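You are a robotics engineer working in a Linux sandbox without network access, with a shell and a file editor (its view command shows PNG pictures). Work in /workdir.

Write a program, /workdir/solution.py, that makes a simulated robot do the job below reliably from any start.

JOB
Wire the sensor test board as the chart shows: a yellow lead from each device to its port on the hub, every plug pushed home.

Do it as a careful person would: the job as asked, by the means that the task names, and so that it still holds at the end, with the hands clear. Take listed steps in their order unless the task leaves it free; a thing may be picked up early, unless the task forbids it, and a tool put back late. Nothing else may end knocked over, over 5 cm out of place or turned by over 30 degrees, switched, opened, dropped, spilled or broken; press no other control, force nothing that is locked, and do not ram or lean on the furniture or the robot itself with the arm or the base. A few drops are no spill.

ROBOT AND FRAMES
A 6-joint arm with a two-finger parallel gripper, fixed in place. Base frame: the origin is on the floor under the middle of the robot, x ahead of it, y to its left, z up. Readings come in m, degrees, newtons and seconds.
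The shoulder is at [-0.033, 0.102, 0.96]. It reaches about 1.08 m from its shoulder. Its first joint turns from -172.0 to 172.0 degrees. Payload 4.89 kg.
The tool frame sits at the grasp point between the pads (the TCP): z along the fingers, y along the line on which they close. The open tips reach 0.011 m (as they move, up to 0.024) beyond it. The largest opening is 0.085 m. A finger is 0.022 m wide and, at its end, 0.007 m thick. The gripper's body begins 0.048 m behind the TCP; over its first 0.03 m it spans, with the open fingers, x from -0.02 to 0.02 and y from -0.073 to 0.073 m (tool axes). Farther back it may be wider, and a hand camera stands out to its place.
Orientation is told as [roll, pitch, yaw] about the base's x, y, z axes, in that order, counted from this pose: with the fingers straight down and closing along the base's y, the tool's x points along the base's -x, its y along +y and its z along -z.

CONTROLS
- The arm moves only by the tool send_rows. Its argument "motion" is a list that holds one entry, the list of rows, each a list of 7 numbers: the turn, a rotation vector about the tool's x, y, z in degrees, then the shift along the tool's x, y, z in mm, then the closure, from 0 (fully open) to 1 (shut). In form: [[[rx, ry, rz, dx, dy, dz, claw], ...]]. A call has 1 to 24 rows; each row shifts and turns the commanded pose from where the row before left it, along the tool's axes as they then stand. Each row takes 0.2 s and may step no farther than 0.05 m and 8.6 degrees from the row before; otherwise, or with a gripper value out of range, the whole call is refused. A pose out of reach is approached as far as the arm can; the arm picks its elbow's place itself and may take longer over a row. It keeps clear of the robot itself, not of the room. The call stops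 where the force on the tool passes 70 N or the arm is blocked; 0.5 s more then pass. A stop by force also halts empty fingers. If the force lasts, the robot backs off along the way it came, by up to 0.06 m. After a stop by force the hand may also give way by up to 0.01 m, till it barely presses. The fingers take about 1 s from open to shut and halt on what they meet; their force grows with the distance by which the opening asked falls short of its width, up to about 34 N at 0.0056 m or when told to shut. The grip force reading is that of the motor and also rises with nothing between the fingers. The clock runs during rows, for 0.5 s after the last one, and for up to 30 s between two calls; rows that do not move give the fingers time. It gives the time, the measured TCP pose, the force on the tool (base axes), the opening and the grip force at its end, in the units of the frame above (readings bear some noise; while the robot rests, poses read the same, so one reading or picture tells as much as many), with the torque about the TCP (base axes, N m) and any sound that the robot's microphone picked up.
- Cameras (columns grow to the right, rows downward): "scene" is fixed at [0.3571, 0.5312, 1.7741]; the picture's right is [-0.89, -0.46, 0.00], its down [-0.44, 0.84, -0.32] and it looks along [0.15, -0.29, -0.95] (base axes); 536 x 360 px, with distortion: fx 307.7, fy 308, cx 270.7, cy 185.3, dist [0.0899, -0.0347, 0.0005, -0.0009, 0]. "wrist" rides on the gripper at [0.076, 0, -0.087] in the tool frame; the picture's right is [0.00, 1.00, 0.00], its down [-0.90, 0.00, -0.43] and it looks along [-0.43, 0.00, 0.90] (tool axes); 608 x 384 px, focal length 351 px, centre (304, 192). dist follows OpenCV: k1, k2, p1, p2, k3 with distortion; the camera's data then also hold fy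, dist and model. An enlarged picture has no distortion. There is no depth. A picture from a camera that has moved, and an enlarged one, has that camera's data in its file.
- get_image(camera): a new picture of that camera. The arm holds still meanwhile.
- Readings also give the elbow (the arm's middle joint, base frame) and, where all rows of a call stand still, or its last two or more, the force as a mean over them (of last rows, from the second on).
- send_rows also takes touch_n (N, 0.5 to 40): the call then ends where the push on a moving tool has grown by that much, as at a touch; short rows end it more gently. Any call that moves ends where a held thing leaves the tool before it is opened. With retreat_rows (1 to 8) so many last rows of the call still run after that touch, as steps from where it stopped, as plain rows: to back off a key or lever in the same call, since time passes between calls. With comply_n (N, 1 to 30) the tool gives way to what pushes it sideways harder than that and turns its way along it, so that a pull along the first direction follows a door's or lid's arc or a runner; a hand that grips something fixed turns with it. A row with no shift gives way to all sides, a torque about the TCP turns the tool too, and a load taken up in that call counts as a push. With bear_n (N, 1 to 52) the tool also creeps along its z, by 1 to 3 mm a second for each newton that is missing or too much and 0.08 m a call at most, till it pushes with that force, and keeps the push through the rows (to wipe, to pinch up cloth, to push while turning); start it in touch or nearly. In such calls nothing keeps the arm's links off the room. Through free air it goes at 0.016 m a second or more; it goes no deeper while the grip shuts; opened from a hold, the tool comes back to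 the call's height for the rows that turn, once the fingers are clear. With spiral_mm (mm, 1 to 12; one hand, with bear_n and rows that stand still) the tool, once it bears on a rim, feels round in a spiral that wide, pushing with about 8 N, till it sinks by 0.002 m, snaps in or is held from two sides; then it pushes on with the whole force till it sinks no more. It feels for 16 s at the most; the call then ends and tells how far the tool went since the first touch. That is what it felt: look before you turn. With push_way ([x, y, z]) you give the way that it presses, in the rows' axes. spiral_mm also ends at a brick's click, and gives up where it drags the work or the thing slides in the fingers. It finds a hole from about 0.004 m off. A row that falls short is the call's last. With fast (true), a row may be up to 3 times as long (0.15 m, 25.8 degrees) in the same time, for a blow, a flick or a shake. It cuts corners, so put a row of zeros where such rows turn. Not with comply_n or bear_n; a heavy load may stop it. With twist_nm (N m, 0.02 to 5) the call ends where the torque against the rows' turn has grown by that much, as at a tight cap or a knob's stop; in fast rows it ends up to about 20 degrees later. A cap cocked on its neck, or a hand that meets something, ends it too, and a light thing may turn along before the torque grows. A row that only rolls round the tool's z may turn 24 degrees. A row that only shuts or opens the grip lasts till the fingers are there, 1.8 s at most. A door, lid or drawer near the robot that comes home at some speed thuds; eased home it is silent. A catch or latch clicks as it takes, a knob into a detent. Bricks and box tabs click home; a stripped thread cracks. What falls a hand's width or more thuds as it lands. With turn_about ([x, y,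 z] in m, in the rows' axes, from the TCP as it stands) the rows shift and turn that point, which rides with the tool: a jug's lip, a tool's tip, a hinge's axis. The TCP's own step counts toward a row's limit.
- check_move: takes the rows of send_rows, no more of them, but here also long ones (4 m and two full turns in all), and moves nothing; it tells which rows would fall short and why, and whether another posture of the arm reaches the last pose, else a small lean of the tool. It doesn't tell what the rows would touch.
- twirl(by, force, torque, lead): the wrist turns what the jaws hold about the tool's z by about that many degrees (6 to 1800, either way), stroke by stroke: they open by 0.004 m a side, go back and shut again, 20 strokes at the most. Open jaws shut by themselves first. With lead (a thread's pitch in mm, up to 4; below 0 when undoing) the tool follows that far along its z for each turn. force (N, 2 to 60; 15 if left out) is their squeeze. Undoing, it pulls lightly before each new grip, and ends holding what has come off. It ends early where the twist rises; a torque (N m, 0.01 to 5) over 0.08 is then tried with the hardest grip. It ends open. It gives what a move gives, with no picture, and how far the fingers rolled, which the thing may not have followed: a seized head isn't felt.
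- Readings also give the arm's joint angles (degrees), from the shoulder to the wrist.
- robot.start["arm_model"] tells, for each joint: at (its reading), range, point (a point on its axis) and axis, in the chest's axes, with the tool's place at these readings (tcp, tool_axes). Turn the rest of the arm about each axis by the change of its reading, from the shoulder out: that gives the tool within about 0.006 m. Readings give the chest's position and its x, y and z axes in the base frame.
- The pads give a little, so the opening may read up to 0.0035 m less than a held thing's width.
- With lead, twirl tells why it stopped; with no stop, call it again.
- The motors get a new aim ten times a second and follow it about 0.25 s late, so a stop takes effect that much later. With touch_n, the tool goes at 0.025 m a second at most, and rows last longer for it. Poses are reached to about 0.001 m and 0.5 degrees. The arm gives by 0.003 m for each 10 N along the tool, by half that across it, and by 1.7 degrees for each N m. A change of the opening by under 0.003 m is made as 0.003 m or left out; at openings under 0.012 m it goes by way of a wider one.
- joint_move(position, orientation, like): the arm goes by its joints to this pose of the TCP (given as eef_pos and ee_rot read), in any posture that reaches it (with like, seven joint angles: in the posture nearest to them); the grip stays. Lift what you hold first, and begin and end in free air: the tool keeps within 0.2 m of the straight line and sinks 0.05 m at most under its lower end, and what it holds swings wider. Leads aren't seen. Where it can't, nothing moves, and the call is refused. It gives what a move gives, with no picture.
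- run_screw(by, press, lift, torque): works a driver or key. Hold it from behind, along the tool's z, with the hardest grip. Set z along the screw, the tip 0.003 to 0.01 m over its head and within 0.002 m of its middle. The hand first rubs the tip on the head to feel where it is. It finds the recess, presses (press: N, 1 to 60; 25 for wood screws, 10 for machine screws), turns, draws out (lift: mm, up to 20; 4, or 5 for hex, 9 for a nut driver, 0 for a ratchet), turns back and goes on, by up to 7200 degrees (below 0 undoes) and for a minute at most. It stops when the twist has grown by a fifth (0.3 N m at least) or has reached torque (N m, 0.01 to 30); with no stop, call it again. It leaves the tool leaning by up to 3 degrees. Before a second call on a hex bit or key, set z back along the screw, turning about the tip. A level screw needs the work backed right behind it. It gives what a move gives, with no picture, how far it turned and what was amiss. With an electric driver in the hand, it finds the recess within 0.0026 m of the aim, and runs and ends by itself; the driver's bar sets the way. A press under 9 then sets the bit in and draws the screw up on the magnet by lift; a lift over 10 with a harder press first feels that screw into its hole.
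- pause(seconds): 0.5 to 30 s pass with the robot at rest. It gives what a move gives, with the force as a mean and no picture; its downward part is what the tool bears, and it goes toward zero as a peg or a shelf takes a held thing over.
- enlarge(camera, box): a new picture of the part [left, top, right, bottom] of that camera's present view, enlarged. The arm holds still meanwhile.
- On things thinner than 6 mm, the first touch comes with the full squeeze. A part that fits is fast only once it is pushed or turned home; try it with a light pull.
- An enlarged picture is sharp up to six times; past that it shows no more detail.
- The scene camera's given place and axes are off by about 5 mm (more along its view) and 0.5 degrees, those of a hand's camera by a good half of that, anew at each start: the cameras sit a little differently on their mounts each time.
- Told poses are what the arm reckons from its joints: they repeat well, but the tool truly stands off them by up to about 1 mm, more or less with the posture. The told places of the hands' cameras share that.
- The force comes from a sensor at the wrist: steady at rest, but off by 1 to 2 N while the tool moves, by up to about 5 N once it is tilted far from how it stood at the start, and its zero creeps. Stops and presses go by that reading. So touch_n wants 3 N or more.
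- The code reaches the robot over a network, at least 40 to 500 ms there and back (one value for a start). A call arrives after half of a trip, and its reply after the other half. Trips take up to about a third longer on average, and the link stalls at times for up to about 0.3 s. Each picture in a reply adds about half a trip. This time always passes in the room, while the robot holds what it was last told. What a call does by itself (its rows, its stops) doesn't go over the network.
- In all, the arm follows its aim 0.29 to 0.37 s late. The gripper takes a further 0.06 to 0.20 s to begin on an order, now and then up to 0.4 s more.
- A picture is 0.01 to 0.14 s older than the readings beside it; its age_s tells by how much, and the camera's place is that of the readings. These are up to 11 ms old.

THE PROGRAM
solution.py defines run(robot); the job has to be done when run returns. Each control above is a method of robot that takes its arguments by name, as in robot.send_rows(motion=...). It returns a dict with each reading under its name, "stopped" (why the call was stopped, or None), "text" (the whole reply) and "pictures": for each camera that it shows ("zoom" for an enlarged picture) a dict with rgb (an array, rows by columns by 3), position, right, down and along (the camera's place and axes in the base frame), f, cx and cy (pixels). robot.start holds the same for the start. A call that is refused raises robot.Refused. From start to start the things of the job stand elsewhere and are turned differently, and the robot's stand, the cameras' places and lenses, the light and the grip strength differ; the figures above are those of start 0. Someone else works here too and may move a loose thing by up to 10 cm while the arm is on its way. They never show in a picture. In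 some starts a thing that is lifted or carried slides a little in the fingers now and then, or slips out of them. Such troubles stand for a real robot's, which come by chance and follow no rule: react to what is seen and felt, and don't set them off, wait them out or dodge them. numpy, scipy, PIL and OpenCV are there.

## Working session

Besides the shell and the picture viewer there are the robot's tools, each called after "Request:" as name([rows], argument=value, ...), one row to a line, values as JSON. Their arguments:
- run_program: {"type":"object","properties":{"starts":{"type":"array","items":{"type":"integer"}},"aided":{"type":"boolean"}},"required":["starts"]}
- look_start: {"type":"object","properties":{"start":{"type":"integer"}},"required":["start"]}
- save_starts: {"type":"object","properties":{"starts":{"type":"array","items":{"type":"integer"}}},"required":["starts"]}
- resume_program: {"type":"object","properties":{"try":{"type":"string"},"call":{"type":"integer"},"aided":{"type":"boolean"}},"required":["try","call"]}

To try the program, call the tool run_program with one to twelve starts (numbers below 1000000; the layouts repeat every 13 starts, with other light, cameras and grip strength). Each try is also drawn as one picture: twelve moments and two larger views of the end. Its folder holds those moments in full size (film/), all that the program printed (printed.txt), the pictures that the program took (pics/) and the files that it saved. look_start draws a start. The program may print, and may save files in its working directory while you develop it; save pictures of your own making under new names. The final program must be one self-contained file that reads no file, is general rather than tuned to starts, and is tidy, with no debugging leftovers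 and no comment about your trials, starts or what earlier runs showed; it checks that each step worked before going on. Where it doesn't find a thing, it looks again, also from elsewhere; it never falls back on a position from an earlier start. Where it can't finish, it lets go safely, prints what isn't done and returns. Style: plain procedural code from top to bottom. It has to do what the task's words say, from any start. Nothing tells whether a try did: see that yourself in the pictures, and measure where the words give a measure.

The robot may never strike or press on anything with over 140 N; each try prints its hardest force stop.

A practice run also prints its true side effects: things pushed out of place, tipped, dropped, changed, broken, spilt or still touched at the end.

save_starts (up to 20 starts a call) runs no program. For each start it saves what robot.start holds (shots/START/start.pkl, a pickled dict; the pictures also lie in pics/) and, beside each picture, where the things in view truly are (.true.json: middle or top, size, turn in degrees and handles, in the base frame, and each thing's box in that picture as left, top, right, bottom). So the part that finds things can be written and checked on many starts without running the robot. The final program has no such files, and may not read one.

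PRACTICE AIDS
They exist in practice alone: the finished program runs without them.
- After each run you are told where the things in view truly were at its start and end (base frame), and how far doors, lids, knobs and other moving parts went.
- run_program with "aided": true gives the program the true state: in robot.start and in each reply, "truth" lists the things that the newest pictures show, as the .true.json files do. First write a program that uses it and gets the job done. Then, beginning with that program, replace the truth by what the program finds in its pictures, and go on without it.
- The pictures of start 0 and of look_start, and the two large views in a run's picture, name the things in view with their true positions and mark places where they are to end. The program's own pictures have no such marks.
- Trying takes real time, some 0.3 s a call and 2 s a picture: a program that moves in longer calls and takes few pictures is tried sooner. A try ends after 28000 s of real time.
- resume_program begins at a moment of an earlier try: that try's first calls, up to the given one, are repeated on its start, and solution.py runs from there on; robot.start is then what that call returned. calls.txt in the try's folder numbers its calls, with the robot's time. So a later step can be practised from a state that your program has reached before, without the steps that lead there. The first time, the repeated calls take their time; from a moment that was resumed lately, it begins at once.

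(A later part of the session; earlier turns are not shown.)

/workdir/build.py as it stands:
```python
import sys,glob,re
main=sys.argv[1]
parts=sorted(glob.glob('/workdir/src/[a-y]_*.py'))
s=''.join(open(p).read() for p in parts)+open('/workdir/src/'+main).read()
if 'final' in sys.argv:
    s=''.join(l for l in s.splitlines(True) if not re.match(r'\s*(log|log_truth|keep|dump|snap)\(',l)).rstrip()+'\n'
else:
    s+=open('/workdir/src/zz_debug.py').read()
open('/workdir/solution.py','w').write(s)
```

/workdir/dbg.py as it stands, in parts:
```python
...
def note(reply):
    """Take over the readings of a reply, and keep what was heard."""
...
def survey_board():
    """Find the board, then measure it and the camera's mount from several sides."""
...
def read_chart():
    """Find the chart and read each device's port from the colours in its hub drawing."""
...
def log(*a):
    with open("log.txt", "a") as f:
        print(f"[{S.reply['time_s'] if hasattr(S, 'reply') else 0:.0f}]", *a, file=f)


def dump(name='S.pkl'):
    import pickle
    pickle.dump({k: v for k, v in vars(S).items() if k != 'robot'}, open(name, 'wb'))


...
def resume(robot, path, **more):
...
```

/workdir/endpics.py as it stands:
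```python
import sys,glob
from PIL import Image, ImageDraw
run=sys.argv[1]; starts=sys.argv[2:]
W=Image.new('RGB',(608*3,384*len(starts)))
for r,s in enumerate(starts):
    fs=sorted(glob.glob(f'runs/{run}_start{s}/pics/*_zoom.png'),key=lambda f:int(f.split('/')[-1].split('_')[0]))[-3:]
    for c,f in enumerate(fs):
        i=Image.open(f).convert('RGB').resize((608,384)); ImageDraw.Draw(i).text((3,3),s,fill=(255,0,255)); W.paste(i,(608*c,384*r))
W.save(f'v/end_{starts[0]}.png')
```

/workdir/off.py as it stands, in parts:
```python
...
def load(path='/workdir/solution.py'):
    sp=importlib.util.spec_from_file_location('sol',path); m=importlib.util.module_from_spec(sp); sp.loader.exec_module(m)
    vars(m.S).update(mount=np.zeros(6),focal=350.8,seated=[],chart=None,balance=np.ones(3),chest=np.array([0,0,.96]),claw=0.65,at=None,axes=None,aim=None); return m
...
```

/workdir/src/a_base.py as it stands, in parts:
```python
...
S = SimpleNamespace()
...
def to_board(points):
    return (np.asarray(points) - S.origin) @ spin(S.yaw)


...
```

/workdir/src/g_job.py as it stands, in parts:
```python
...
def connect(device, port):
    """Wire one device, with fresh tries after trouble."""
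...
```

View /workdir/v/m.png

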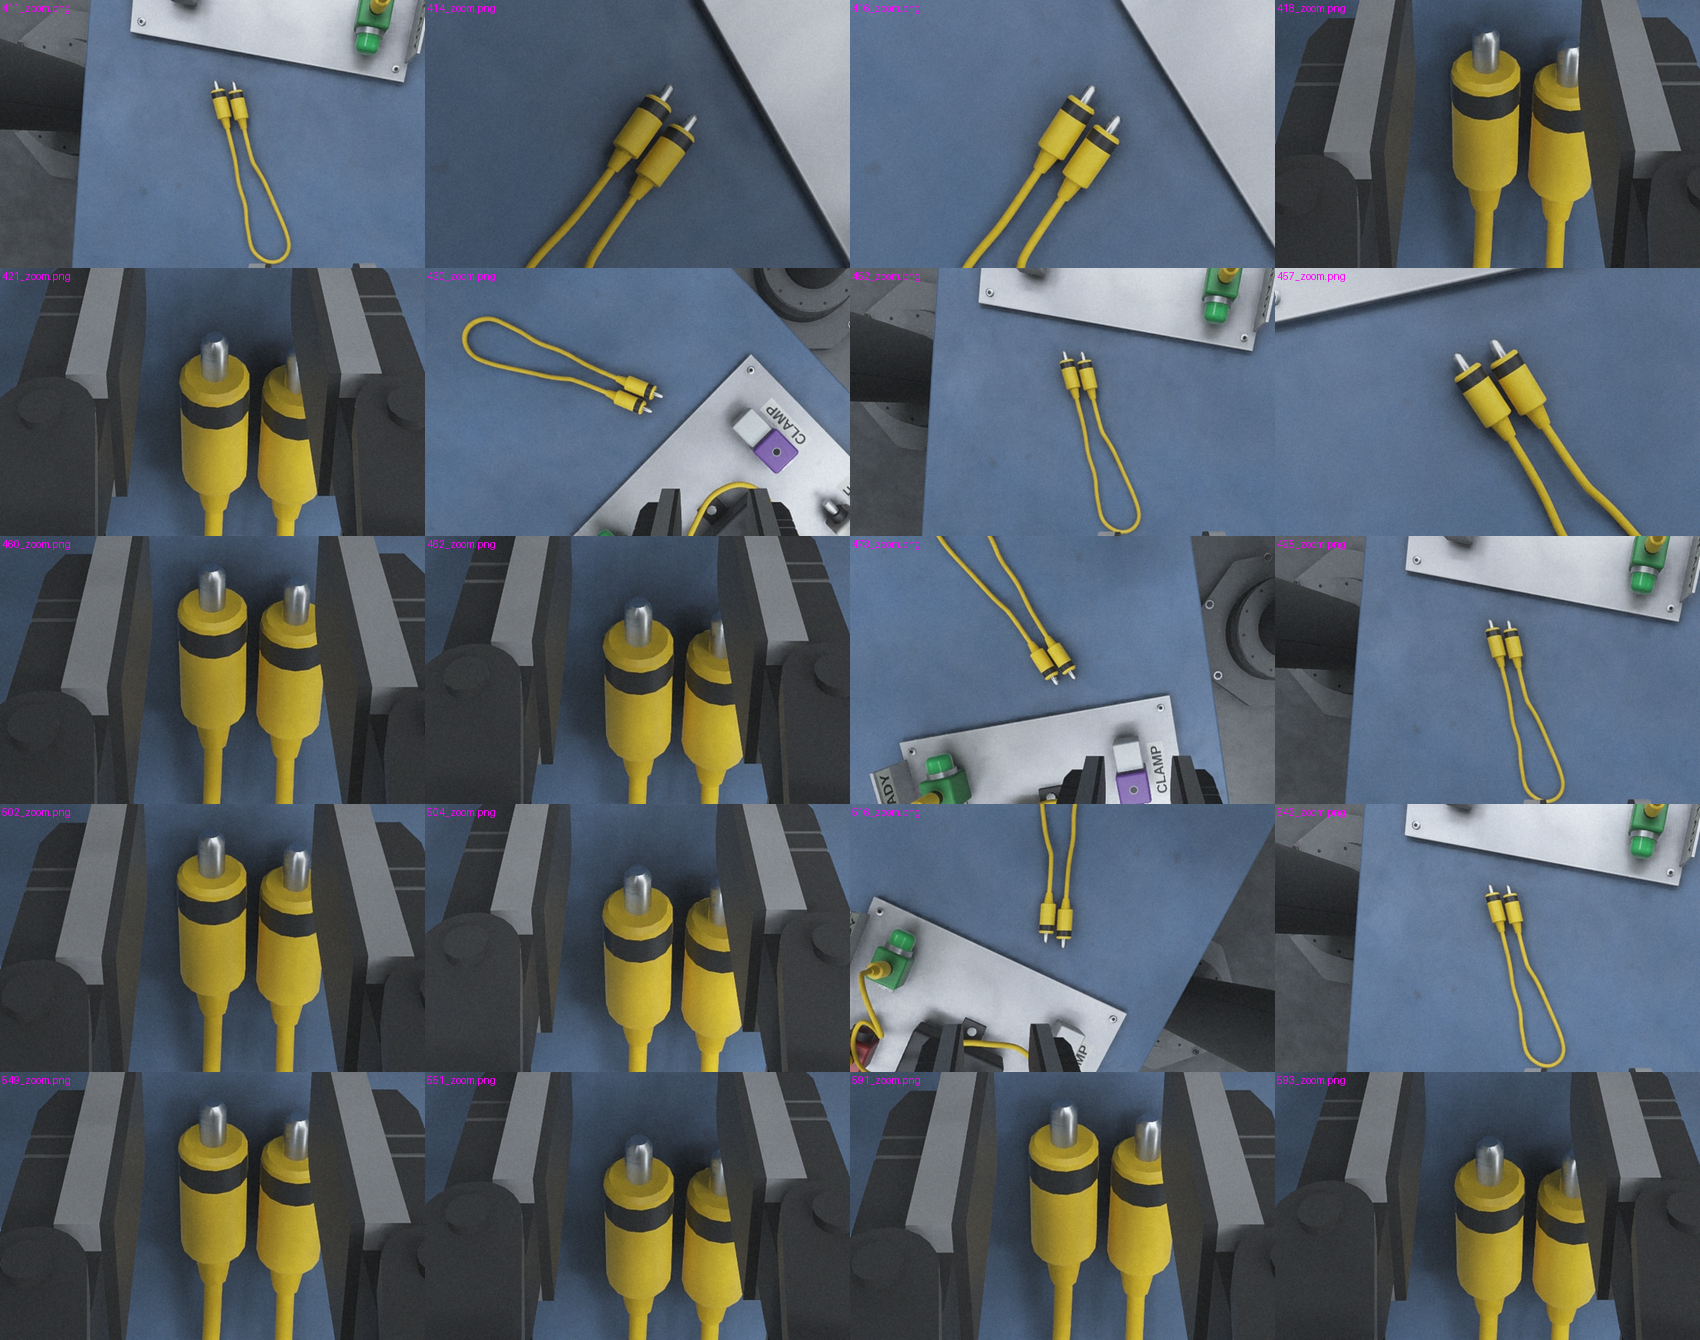

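```bash
cd /workdir && cat src/zz_debug.py; cat src/z_main.py; cat src/z_test3.py; cat src/z_drop.py; cat sb.sh; sed -n 1,60p src/f_grip.py; cat src/b_move.py
```

```text
def log(*a):
    with open("log.txt", "a") as f:
        print(f"[{S.reply['time_s'] if hasattr(S, 'reply') else 0:.0f}]", *a, file=f)


def dump(name='S.pkl'):
    import pickle
    pickle.dump({k: v for k, v in vars(S).items() if k != 'robot'}, open(name, 'wb'))


def snap(tag):
    from PIL import Image
    if not hasattr(S, 'scene'):
        S.scene = {k: v for k, v in S.robot.get_image(camera='scene')['pictures']['scene'].items() if k != 'rgb'}
    p = S.scene
    d = S.origin - p['position']; z = d @ p['along']
    u = p['cx'] + p['f'] * (d @ p['right']) / z; v = p['cy'] + p['f'] * (d @ p['down']) / z; w = p['f'] * 0.4 / z
    r = S.robot.enlarge(camera='scene', box=[max(0, int(u - w)), max(0, int(v - w * .67)), min(536, int(u + w)), min(360, int(v + w * .67))])
    Image.fromarray(r['pictures']['zoom']['rgb']).save(f"s{S.reply['time_s']:04.0f}_{tag}.png")


def keep(tag, data):
    import pickle
    pickle.dump(data, open(f"k{S.reply['time_s']:04.0f}_{tag}.pkl", 'wb'))


def resume(robot, path, **more):
    import pickle
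    vars(S).update(pickle.load(open('/workdir/runs/' + path, 'rb')))
    S.robot = robot
    vars(S).update(more)
    note(robot.start)
    S.aim = (S.at, S.axes)


def log_truth():
    truth = S.robot.get_image(camera="scene").get("truth") or []
    log("TRUTH", sorted((round(t["centre"][2], 4), t.get("tilt")) for t in truth if "plug" in str(t.get("name"))))
def work():
    """Wire the devices in turn: a lead that is half in comes first, one that would not go in comes last."""
    failures = dict.fromkeys(DEVICES, 0)
    for _ in range(16):
        todo = [device for device in unfinished() if failures[device] < 2]
        if not todo:
            return
        device = min(todo, key=lambda d: (failures[d], d not in half_wired(), turn_of(d)))
        connect(device, S.pairs[device])
        failures[device] += device in unfinished()
        if S.popped or not unfinished():
            check_plugs()


def run(robot):
    S.robot, S.chest, S.focal = robot, np.array(robot.start["chest position"]), robot.start["pictures"]["wrist"]["f"]
    S.table, S.origin, S.chart, S.pairs = S.chest[2] - 0.22, None, None, {}
    S.mount, S.balance = np.zeros(6), np.ones(3)
    S.claw, S.held, S.heard, S.popped = 0.0, None, "", False
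    S.seated, S.sides, S.resting, S.stray, S.fallen = [], {}, [], None, False
    S.setbacks, S.attempt = 0, 0
    note(robot.start)
    S.aim = (S.at, S.axes)
    try:
        survey_board()
        S.pairs = read_chart()
        log("board", np.round(S.origin, 3), round(np.degrees(S.yaw)), S.pairs)
        set_grip(JAWS)
        take_stock(-1)
        work()
    except (Trouble, robot.Refused) as trouble:
        print("Stopped:", trouble)
        S.aim = (S.at, S.axes)
        with suppress(robot.Refused):
            let_go()
    for device in unfinished():
        print("Not done: the lead of", device)
    log("SEATED", len(S.seated))
    dump("Send.pkl")
    log_truth()


def begin(robot):
    S.robot, S.heard, S.claw, S.mount, S.held = robot, "", 0.0, np.zeros(6), None
    note(robot.start)
    S.aim = (S.at, S.axes)
    S.chest = np.array(robot.start["chest position"])
    S.focal = 350.8
    S.origin, S.chart, S.seated, S.table, S.balance = None, None, [], S.chest[2] - 0.22, np.ones(3)

def run(robot):
    begin(robot)
    survey_board()
    pairs = read_chart()
    dump()
    S.sides = {}
    set_grip(JAWS)
    scan_side(-1), scan_side(1)
    try:
        for device in ("NEST B", "BELT", "GATE", "NEST A", "READY", "AIR", "CLAMP"):
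            log("=====", device)
            wire(device, pairs[device])
    except Exception as e:
        import traceback; traceback.print_exc()
    snap("end")
def work():
    """Wire the devices in turn: a lead that is half in comes first, one that would not go in comes last."""
    failures = dict.fromkeys(DEVICES, 0)
    for _ in range(16):
        todo = [device for device in unfinished() if failures[device] < 2]
        if not todo:
            return
        device = min(todo, key=lambda d: (failures[d], d not in half_wired(), turn_of(d)))
        connect(device, S.pairs[device])
        failures[device] += device in unfinished()
        if S.popped or not unfinished():
            check_plugs()


def run(robot):
    S.robot, S.chest, S.focal = robot, np.array(robot.start["chest position"]), robot.start["pictures"]["wrist"]["f"]
    S.table, S.origin, S.chart = S.chest[2] - 0.22, None, None
    S.mount, S.balance = np.zeros(6), np.ones(3)
    S.claw, S.held, S.heard, S.popped = 0.0, None, "", False
    S.seated, S.sides, S.resting, S.stray, S.fallen = [], {}, [], None, False
    S.setbacks, S.attempt = 0, 0
    note(robot.start)
    S.aim = (S.at, S.axes)
    try:
        survey_board()
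        S.pairs = read_chart()
        log("board", np.round(S.origin, 3), round(np.degrees(S.yaw)), S.pairs)
        set_grip(JAWS)
        take_stock(-1)
        work()
    except (Trouble, robot.Refused) as trouble:
        print("Stopped:", trouble)
        let_go()
    for device in unfinished():
        print("Not done: the lead of", device)
    log("SEATED", len(S.seated))
    dump("Send.pkl")


import os, inspect as _insp
_rng = np.random.default_rng(int(os.getcwd().split("start")[-1]) if os.getcwd().split("start")[-1].isdigit() else 0)
_PLAN = {(str(d), int(_rng.integers(1, 4))): _rng.uniform(0.3, 1.0) for d in _rng.choice(list(DEVICES), 2, replace=False)}
_travel, _connect, _count = travel, connect, {}


def connect(device, port):
    S.device = device
    return _connect(device, port)


def travel(at, axes, headroom=0.15):
    if S.held and _insp.stack()[1].function in ("lay_out", "plug_in"):
        n = _count[S.device] = _count.get(S.device, 0) + 1
        if (S.device, n) in _PLAN:
            poses = route((at, axes), headroom)
            glide(poses[:max(1, int(round(len(poses) * _PLAN[S.device, n])))], step=0.03)
            set_grip(0.03)
            set_grip(0)
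            log("NOTE FORCED DROP", n, np.round(to_board(S.at), 2))
            raise Trouble("the plug slipped out of the fingers")
    return _travel(at, axes, headroom)
#!/bin/bash
# very brief summary: only leads with something unusual
python3 sm.py $1 | sed -E 's/[0-9]+:NOTE probe [-0-9.]+ \[[^]]*\]/p/g; s/[0-9]+:STOPPED +e? ?\[[^]]*\]/s/g; s/[0-9]+:NOTE swept [-0-9. ]+/sw /g; s/[0-9]+:route unfit[^g>T]*//g; s/FORCED DROP/DROP/g; s/TROUBLE the plug slipped out of the fingers/SLIP/g;s/[0-9]+:PUT DOWN [0-9.]+ \[[^]]*\] \[[^]]*\]/PD/g; s/ _start[0-9]+ [0-9]+://; s/[0-9]+:hold \[[^]]*\] \[[^]]*\]/h/g; s/[0-9]+:NOTE caught \[[^]]*\]/c/g; s/[0-9]*:pushed \[[^]]*\] NOSNAP/NS/g; s/TROUBLE the (plug is |lead.s )?/T:/g; s/ board.*//' | grep -E "^0|SEATED| p |NS|T:|TROUBLE|SLIP|pop|NOTE|STOP|closed|HEARD|pulled" | cut -c1-${2:-260}
# ---------------------------------------------------------------- gripping and plugging in

def take(plug, pose, start=0 * UP):
    """Grip a plug with the tool in the given pose, coming down at an offset from there, and lift it a little."""
    at, axes = pose
    face, way = (plug.face - at) @ axes, plug.way @ axes
    log("grip slant", round(np.degrees(np.arctan2(way[0], way[2]))), np.round(angles_of(axes, at)), np.round(to_board(plug.face), 3), np.round(plug.way, 2))
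    back = unit(UP - 0.6 * axes[:, 2])
    travel(at + start + 0.035 * back, axes, headroom=0.14)
    for gap in (0.012, 0.0):
        close = fit_plug([look(plug.middle, 0.09)], plug.face, plug.way)
        log("recheck", close and (round(close.score, 2), np.round((close.middle - plug.middle) * 1000, 1)))
        if close is None or close.score < 0.45 or np.linalg.norm(close.middle - plug.middle) > 0.006:
            S.shunned.append(plug.middle)
            raise Trouble("the plug is no longer where it was seen")
        if close.score > 0.6:
            at, plug = at + close.middle - plug.middle, close
        glide([(at + start + (gap + 0.003) * back, axes), (at + start + gap * back, axes)], step=0.008)
    if start.any():
        glide([(at, axes)], step=0.004, touch_n=8)
    set_grip(0)
    log("closed", S.reply["grip_width"], S.reply["grip_force"], S.reply["contact_force"])
    S.stray = plug.middle
    if holding():
        S.held = (face * [1, 0, 1], way)
        S.resting = [p for p in S.resting if not alike(p, plug, 0.008)]
        if in_open(plug):
            glide([(at + 0.03 * UP, axes)], step=0.012)
        elif not glide([(at + 0.13 * UP, axes)], step=0.004, touch_n=5) and holding():
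            glide([(at + 0.004 * UP, axes)], step=0.004, touch_n=8)
            release()
            S.shunned.append(plug.middle)
            raise Trouble("another cord is caught with the plug")
    if not holding():
        raise Trouble("the plug was missed")


def held_upright():
    return abs(S.held[1][0]) < 0.3


def measure_hold(pushed):
    """Find how the held plug sits between the fingers, from the edges of its band and body."""
    face, way = S.held
    view = look(S.at + S.axes @ (face - 0.01 * way), 0.1)
    slant = np.arctan2(way[0], way[2])
    # Seen from behind, a slide looks like a shift to the side, and the shift is the likelier one.
    spread = (0.0008, 0.002, 0.14 if pushed else 0.05) if held_upright() else (0.004, 0.0012, 0.14)
    changes = np.array(list(product(*(np.linspace(-3, 3, n) for n in (81, 13, 25)))))
    slide, side, turn = (changes * spread).T[..., None]
    ways = np.hstack([np.sin(slant + turn), 0 * turn, np.cos(slant + turn)])
    faces = face + 0.015 * (ways - way) + slide * way + side * np.cross([0, 1, 0], way)
    fronts = np.cross([0, 1, 0], ways) * np.sign(np.cross([0, 1, 0], way) @ (LENS - face))
    arc = np.radians(np.linspace(-50, 50, 7))[:, None]
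    rim = 0.007 * (np.cos(arc) * fronts[:, None] + np.sin(arc) * [0, 1, 0])
    pixels_per_mm = view.f / 130
    red = cv2.GaussianBlur(np.log(view.rgb[..., 0] + 8), (0, 0), 0.35 * pixels_per_mm)
    rise = np.gradient(red, axis=0) * pixels_per_mm * (-1 if (way @ LENS_AXES)[1] > 0 else 1)
    edges = [view.tool_at + ((faces - s * ways)[:, None] + rim) @ view.tool_axes.T for s in EDGES]
    steps = [sample(rise, project(view, edge), 0).mean(-1) for edge in edges]
# ---------------------------------------------------------------- moving

def note(reply):
    """Take over the readings of a reply, and keep what was heard."""
    S.reply = reply
    S.at = np.array(reply["eef_pos"], float)
    roll, pitch, yaw = reply["ee_rot"]
    S.axes = attitude(yaw, pitch, roll)
    S.heard += str(reply.get("heard") or "")
    log("HEARD", reply["heard"]) if reply.get("heard") and reply["heard"] != "snap" else None
    S.popped |= "pop" in str(reply.get("heard"))
    S.halt = reply["stopped"] or ("out of reach" if "out of reach" in reply["text"] else "")
    if S.halt:
        S.aim = (S.at, S.axes)


def glide(poses, step=0.035, turn=8.0, **options):
    """Go through the poses on straight lines; tells whether the end was reached."""
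    rows = []
    at, axes = S.aim
    for goal, goal_axes in poses:
        twist = Rotation.from_matrix(axes.T @ goal_axes).as_rotvec()
        n = int(np.ceil(max(np.linalg.norm(goal - at) / step, np.degrees(np.linalg.norm(twist)) / turn, 1e-6)))
        for k in range(n):
            now = axes @ Rotation.from_rotvec(twist * k / n).as_matrix()
            rows.append([float(v) for v in (*np.degrees(twist / n), *((goal - at) @ now * 1000 / n), S.claw)])
        at, axes = goal, goal_axes
    calls = -(-len(rows) // 24)
    for part in np.array_split(np.array(rows), calls):
        note(S.robot.send_rows(motion=[part.tolist()], **options))
        if S.halt:
            log("STOPPED", S.halt[:70], S.reply["contact_force"]) if options.get("touch_n", 0) < 10 or "reach" in S.halt else None
            return False
    S.aim = (at, axes)
    return True


def set_grip(width):
    """Open or shut the fingers to a width."""
    S.claw = float(np.clip(1 - width / 0.085, 0, 1))
    note(S.robot.send_rows(motion=[[[0, 0, 0, 0, 0, 0, S.claw]]]))


def holding():
    return S.claw == 1 and 0.009 < S.reply["grip_width"] < 0.0175
```

```bash
cd /workdir && sed -n 300,400p runs/047_start9005/calls.txt | awk '{printf "%s:%s:%s ", $1,$2,substr($4,1,4)}'; echo; ls runs/047_start9005/pics | grep png | sort -n | awk -F_ '$1>300 && $1<385' | tr '\n' ' '
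```

```text
300:686.9:send 301:688.6:send 302:694.2:send 303:694.7:enla 304:697.1:send 305:697.5:enla 306:699.4:send 307:702.0:send 308:704.7:send 309:705.9:send 310:707.6:send 311:712.3:send 312:717.0:send 313:721.5:send 314:725.9:send 315:726.4:enla 316:727.1:enla 317:732.2:send 318:732.7:enla 319:735.2:send 320:735.6:enla 321:742.2:send 322:742.8:enla 323:745.0:send 324:745.4:enla 325:747.4:send 326:748.9:send 327:750.7:send 328:752.0:send 329:754.1:send 330:759.5:send 331:765.0:send 332:769.1:send 333:773.2:send 334:773.6:enla 335:776.3:send 336:776.8:enla 337:787.0:send 338:787.5:enla 339:789.9:send 340:790.4:enla 341:798.8:send 342:799.3:enla 343:801.9:send 344:802.4:enla 345:809.0:send 346:809.5:enla 347:812.2:send 348:812.6:enla 349:822.2:send 350:825.8:send 351:826.3:enla 352:829.0:send 353:829.5:enla 354:835.1:send 355:835.6:enla 356:838.3:send 357:838.8:enla 358:846.7:send 359:847.2:enla 360:847.9:enla 361:853.5:send 362:854.0:enla 363:856.5:send 364:856.9:enla 365:863.5:send 366:864.0:enla 367:866.1:send 368:866.6:enla 369:868.6:send 370:870.1:send 371:871.9:send 372:873.3:send 373:875.6:send 374:881.0:send 375:886.5:send 376:891.6:send 377:892.0:enla 378:894.7:send 379:895.1:enla 380:900.1:send 381:900.6:enla 382:903.3:send 383:903.8:enla 384:913.0:send 385:913.5:enla 386:916.2:send 387:916.7:enla 388:925.2:send 389:928.8:send 390:929.2:enla 391:931.9:send 392:932.4:enla 393:938.8:send 394:939.3:enla 395:942.0:send 396:942.4:enla 397:951.2:send 398:951.7:enla 399:952.4:enla 400:957.5:send 
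307_zoom.png 309_zoom.png 319_zoom.png 322_zoom.png 331_zoom.png 332_zoom.png 336_zoom.png 338_zoom.png 340_zoom.png 342_zoom.png 344_zoom.png 346_zoom.png 351_zoom.png 354_zoom.png 364_zoom.png 365_zoom.png 367_zoom.png 370_zoom.png 372_zoom.png 374_zoom.png 384_zoom.png 
```

```bash
cd /workdir && cat > src/z_res.py <<'E'


def run(robot):
    import os
    S.robot, S.chest, S.focal = robot, np.array(robot.start["chest position"]), 350.8
    S.table, S.origin, S.chart, S.pairs = S.chest[2] - 0.22, None, None, {}
    S.mount, S.balance = np.zeros(6), np.ones(3)
    S.claw, S.held, S.heard, S.popped = 0.694, None, "", False
    S.seated, S.sides, S.resting, S.stray, S.fallen = [], {}, [], None, False
    S.setbacks, S.attempt = 0, 0
    note(robot.start)
    S.aim = (S.at, S.axes)
    if os.path.exists('/workdir/res.pkl'):
        resume(robot, '../res.pkl')
    else:
        S.focal = robot.get_image(camera="wrist")["pictures"]["wrist"]["f"]
        robot.start["pictures"] = robot.get_image(camera="scene")["pictures"]
        survey_board()
        S.pairs = read_chart()
        log("board", np.round(S.origin, 4), round(np.degrees(S.yaw)), S.pairs, S.table)
        S.seated = [1, 'BELT', 8, 'GATE', 5, 'NEST B', 7, 'READY']
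        dump("res.pkl")
    global TRIES
    TRIES = 1
    _g = globals()['glide']
    def g(poses, **k):
        r = _g(poses, **k)
        if S.at[2] < S.table + 0.06:
            log("  glide", np.round(to_board(S.at), 4), np.round(to_board(poses[-1][0]), 4), S.reply["contact_force"], S.halt[:80])
        return r
    globals()['glide'] = g
    connect("CLAMP", 2)
E
rm -f res.pkl; python3 build.py z_res.py
```

```text
(no output)
```

Request:
resume_program(try="047_start9005", call=313)

```text
start 9005: the program crashed; ended at 758 s after 16 calls; force stops 0; side effects: none; picture: runs/048_start9005/film.png
truly, at the start (base frame, m): yellow lead middle [0.456, 0.632, 0.743]; yellow plug middle [0.475, 0.532, 0.747], turned 29.0 degrees; yellow plug middle [0.512, 0.547, 0.747], turned -167.0 degrees; yellow lead middle [0.619, 0.64, 0.744]; yellow plug middle [0.565, 0.553, 0.747], turned 23.0 degrees; yellow plug middle [0.603, 0.54, 0.747], turned -113.0 degrees; yellow lead middle [0.656, 0.612, 0.744]; yellow plug middle [0.646, 0.51, 0.747], turned -175.0 degrees; yellow plug middle [0.686, 0.515, 0.747], turned -175.0 degrees; yellow lead middle [0.734, 0.661, 0.743]; yellow plug middle [0.738, 0.559, 0.747], turned 20.0 degrees; yellow plug middle [0.777, 0.568, 0.747], turned -175.0 degrees; yellow lead middle [0.481, -0.106, 0.743]; yellow plug middle [0.434, -0.016, 0.747], turned 25.0 degrees; yellow plug middle [0.472, -0.004, 0.747], turned 72.0 degrees; yellow lead middle [0.538, -0.083, 0.743]
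truly, at the end (base frame, m): yellow lead middle [0.643, 0.273, 0.821]; yellow plug middle [0.645, 0.215, 0.792], turned -113.0 degrees; yellow lead middle [0.673, 0.566, 0.746]; yellow plug middle [0.567, 0.549, 0.747], turned 109.0 degrees; yellow plug middle [0.605, 0.489, 0.747], turned 124.0 degrees; yellow lead middle [0.611, 0.303, 0.816]; yellow plug middle [0.646, 0.305, 0.793], turned 2.0 degrees; yellow plug middle [0.533, 0.326, 0.792], turned -106.0 degrees; yellow lead middle [0.734, 0.661, 0.743]; yellow plug middle [0.738, 0.559, 0.747], turned 24.0 degrees; yellow plug middle [0.777, 0.568, 0.747], turned -175.0 degrees; yellow lead middle [0.606, 0.185, 0.815]; yellow plug middle [0.533, 0.238, 0.792], turned -87.0 degrees; yellow lead middle [0.562, -0.071, 0.744]; yellow plug middle [0.513, 0.019, 0.747], turned 33.0 degrees; yellow plug middle [0.53, 0.021, 0.747], turned 22.0 degrees
Traceback (most recent call last):
  File "solution.py", line 1509, in run
    survey_board()
    ~~~~~~~~~~~~^^
  File "solution.py", line 459, in survey_board
    raise Trouble("the board was not found")
<run_path>.Trouble: the board was not found
```

```bash
cd /workdir && sed -i 's/        dump("res.pkl")/        dump("res.pkl")\n        return/' src/z_res.py && python3 build.py z_res.py
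```

```text
(no output)
```

Request:
resume_program(try="047_start9005", call=1)

```text
start 9005: the program ran to its end; ended at 42 s after 20 calls; force stops 0; side effects: none; picture: runs/049_start9005/film.png
truly, at the start (base frame, m): yellow lead middle [0.456, 0.632, 0.743]; yellow plug middle [0.475, 0.532, 0.747], turned 29.0 degrees; yellow plug middle [0.512, 0.547, 0.747], turned -167.0 degrees; yellow lead middle [0.619, 0.64, 0.744]; yellow plug middle [0.565, 0.553, 0.747], turned 23.0 degrees; yellow plug middle [0.603, 0.54, 0.747], turned -113.0 degrees; yellow lead middle [0.656, 0.612, 0.744]; yellow plug middle [0.646, 0.51, 0.747], turned -175.0 degrees; yellow plug middle [0.686, 0.515, 0.747], turned -175.0 degrees; yellow lead middle [0.734, 0.661, 0.743]; yellow plug middle [0.738, 0.559, 0.747], turned 20.0 degrees; yellow plug middle [0.777, 0.568, 0.747], turned -175.0 degrees; yellow lead middle [0.481, -0.106, 0.743]; yellow plug middle [0.434, -0.016, 0.747], turned 25.0 degrees; yellow plug middle [0.472, -0.004, 0.747], turned 72.0 degrees; yellow lead middle [0.538, -0.083, 0.743]
truly, at the end (base frame, m): yellow lead middle [0.456, 0.632, 0.743]; yellow plug middle [0.475, 0.532, 0.747], turned 29.0 degrees; yellow plug middle [0.512, 0.547, 0.747], turned -167.0 degrees; yellow lead middle [0.619, 0.64, 0.744]; yellow plug middle [0.565, 0.553, 0.747], turned 23.0 degrees; yellow plug middle [0.603, 0.54, 0.747], turned -113.0 degrees; yellow lead middle [0.656, 0.612, 0.744]; yellow plug middle [0.646, 0.51, 0.747], turned -175.0 degrees; yellow plug middle [0.686, 0.515, 0.747], turned -175.0 degrees; yellow lead middle [0.734, 0.661, 0.743]; yellow plug middle [0.738, 0.559, 0.747], turned 20.0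 degrees; yellow plug middle [0.777, 0.568, 0.747], turned -175.0 degrees; yellow lead middle [0.481, -0.106, 0.743]; yellow plug middle [0.434, -0.016, 0.747], turned 25.0 degrees; yellow lead middle [0.538, -0.083, 0.743]; wiring chart middle [0.896, 0.28, 0.873], turned -89.0 degrees
```

```bash
cd /workdir && cat runs/049_start9005/log.txt && cp runs/049_start9005/res.pkl . 
```

```text
[40] chart 0.8 [0.87  0.354 0.857] 2 [0.12 0.08 0.08 0.13 0.09 0.01 0.06 0.02]
[40] board [0.5541 0.2592 0.7779] 0 {'BELT': 1, 'CLAMP': 2, 'NEST A': 3, 'NEST B': 5, 'AIR': 6, 'READY': 7, 'GATE': 8} 0.7396853063108156
```

Request:
resume_program(try="047_start9005", call=313)

```text
start 9005: the program ran to its end; ended at 770 s after 20 calls; force stops 0; side effects: none; picture: runs/050_start9005/film.png
truly, at the start (base frame, m): yellow lead middle [0.456, 0.632, 0.743]; yellow plug middle [0.475, 0.532, 0.747], turned 29.0 degrees; yellow plug middle [0.512, 0.547, 0.747], turned -167.0 degrees; yellow lead middle [0.619, 0.64, 0.744]; yellow plug middle [0.565, 0.553, 0.747], turned 23.0 degrees; yellow plug middle [0.603, 0.54, 0.747], turned -113.0 degrees; yellow lead middle [0.656, 0.612, 0.744]; yellow plug middle [0.646, 0.51, 0.747], turned -175.0 degrees; yellow plug middle [0.686, 0.515, 0.747], turned -175.0 degrees; yellow lead middle [0.734, 0.661, 0.743]; yellow plug middle [0.738, 0.559, 0.747], turned 20.0 degrees; yellow plug middle [0.777, 0.568, 0.747], turned -175.0 degrees; yellow lead middle [0.481, -0.106, 0.743]; yellow plug middle [0.434, -0.016, 0.747], turned 25.0 degrees; yellow plug middle [0.472, -0.004, 0.747], turned 72.0 degrees; yellow lead middle [0.538, -0.083, 0.743]
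truly, at the end (base frame, m): yellow lead middle [0.643, 0.273, 0.821]; yellow plug middle [0.645, 0.215, 0.792], turned -113.0 degrees; yellow plug middle [0.577, 0.326, 0.792], turned -81.0 degrees; yellow lead middle [0.673, 0.566, 0.746]; yellow plug middle [0.567, 0.549, 0.747], turned 109.0 degrees; yellow plug middle [0.605, 0.489, 0.747], turned 124.0 degrees; yellow lead middle [0.611, 0.303, 0.816]; yellow plug middle [0.646, 0.305, 0.793], turned 2.0 degrees; yellow plug middle [0.533, 0.326, 0.792], turned -106.0 degrees; yellow lead middle [0.734, 0.661, 0.743]; yellow plug middle [0.738, 0.559, 0.747], turned 24.0 degrees; yellow plug middle [0.777, 0.568, 0.747], turned -175.0 degrees; yellow lead middle [0.606, 0.185, 0.815]; yellow plug middle [0.645, 0.125, 0.792], turned -175.0 degrees; yellow plug middle [0.533, 0.238, 0.792], turned -87.0 degrees; yellow lead middle [0.562, -0.071, 0.744]
CLAMP: the plug was missed
```

```bash
cd /workdir && cat runs/050_start9005/log.txt
```

```text
[722] ===== CLAMP
[726] side -1.0 [(-5, -23, 0.79), (-3, -23, 0.78)]
[726] landing [-0.004 -0.227 -0.031]
[737] grip slant 90 [-67.   0.   5.] [-0.048 -0.228 -0.031] [-0.39  0.92 -0.  ]
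[745] recheck (0.85, array([-0.6, -0.1,  0. ]))
[748]   glide [-0.061  -0.2001 -0.0011] [-0.0618 -0.2004 -0.0006] [0.7, 0.0, 0.7] 
[748] recheck (0.85, array([ 0.4, -0.9,  0. ]))
[750]   glide [-0.0612 -0.1992 -0.0103] [-0.0611 -0.2011 -0.0126] [-1.2, 2.0, 6.6] 
[752] STOPPED stopped in row 3: the force on the tool changed by as much as was aske [-0.5, 0.1, 5.9]
[752]   glide [-0.0608 -0.1995 -0.0104] [-0.0437 -0.2426 -0.0126] [-0.5, 0.1, 5.9] stopped in row 3: the force on the tool changed by as much as was asked; the com
[754] closed 0.0 29.5 [5.0, 3.9, 10.6]
[754] TROUBLE the plug was missed
[756]   glide [-0.0589 -0.1994 -0.0089] [-0.0589 -0.1994 -0.0086] [1.1, 2.4, 6.3] 
```

```bash
cd /workdir && ls shots | head; python3 - <<'E'
import json,glob
f=sorted(glob.glob('shots/0/pics/*.true.json'))
for x in f:
    d=json.load(open(x))
    d=d if isinstance(d,list) else d.get('things',d)
    for t in d:
        if 'yellow' not in str(t.get('name')): print(x,t)
E
grep -h "^\[[0-9]*\] grip slant" runs/04[3-6]_*/log.txt | grep -v -- "-0.031\]\|-0.031 \]\|-0.032\]" | head -30; grep -c "" /dev/null; grep -n "slide_in\|drag_aside" src/*.py
```

```text
0
1
10
11
12
2
3
4
5
6
[321] grip slant 35 [-106.   39.    6.] [ 0.011  0.214 -0.033] [ 0.34  0.9  -0.27]
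[929] grip slant 25 [102.  35.   0.] [-0.039 -0.187 -0.026] [ 0.18 -0.84 -0.51]
[1114] grip slant 35 [-96.  40.  13.] [-0.017  0.207 -0.03 ] [ 0.29  0.93 -0.24]
[724] grip slant 25 [52. 39. 18.] [-0.098 -0.2   -0.033] [-0.76 -0.52 -0.4 ]
[768] grip slant 25 [91. 37.  0.] [-0.009 -0.251 -0.033] [ 0.02 -0.89 -0.46]
[629] grip slant 25 [98. 38. -0.] [-0.004 -0.245 -0.033] [ 0.12 -0.88 -0.46]
[714] grip slant 25 [54. 37. 17.] [-0.096 -0.199 -0.033] [-0.72 -0.54 -0.44]
[1038] grip slant 25 [-25.  43.   0.] [-0.078  0.198 -0.033] [-0.84  0.39 -0.38]
[1604] grip slant 105 [-110.   -3.    5.] [ 0.052  0.197 -0.02 ] [0.31 0.93 0.21]
[2276] grip slant 45 [-65.  43.   7.] [ 0.035  0.199 -0.026] [-0.34  0.94 -0.04]
[2395] grip slant -90 [115.  11.   5.] [0.016 0.017 0.008] [-0.42  0.89 -0.19]
[2444] grip slant 105 [-76. -14.   0.] [ 0.058  0.172 -0.025] [-0.25  0.97  0.03]
[1108] grip slant 90 [-138.    2.    5.] [ 0.031  0.172 -0.025] [0.74 0.67 0.03]
[1509] grip slant 25 [75. 36. 11.] [-0.055 -0.23  -0.033] [-0.39 -0.79 -0.46]
[275] grip slant 25 [85. 41.  6.] [ 0.009 -0.313 -0.029] [-0.18 -0.9  -0.4 ]
[1135] grip slant 40 [-100.   36.   18.] [ 0.011  0.208 -0.03 ] [ 0.4  0.9 -0.2]
[120] grip slant 25 [-83.  59. -10.] [ 0.016  0.315 -0.03 ] [-0.27  0.96 -0.1 ]
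[796] grip slant 25 [99. 47. -7.] [ 0.017 -0.247 -0.033] [ 0.26 -0.92 -0.31]
[834] grip slant 45 [-115.   42.   14.] [ 0.016  0.183 -0.026] [ 0.57  0.82 -0.03]
[149] grip slant 30 [-92.  46.   7.] [ 0.024  0.351 -0.03 ] [ 0.15  0.96 -0.24]
[816] grip slant 40 [-93.  41.   7.] [-0.039  0.206 -0.028] [ 0.15  0.98 -0.16]
[864] grip slant 45 [-102.   23.   26.] [ 0.023  0.166 -0.027] [ 0.48  0.82 -0.31]
[304] grip slant 25 [98. 56.  0.] [-0.002 -0.316 -0.029] [ 0.13 -0.98 -0.16]
[1178] grip slant 45 [-101.   33.   18.] [ 0.01   0.209 -0.029] [ 0.4   0.9  -0.18]
[1120] grip slant 45 [-103.   16.    9.] [ 0.035  0.164 -0.026] [ 0.3   0.82 -0.48]
0
src/e_plan.py:188:def slide_in(plug, others):
src/f_grip.py:336:def drag_aside(plug, others):
src/f_grip.py:401:            pose, start = slide_in(plug, others)
src/f_grip.py:404:        moved = put_down(places) if pose else drag_aside(plug, others)
```

```bash
cd /workdir && python3 endpics.py 047 9001 9002 9003
```

```text
(no output)
```

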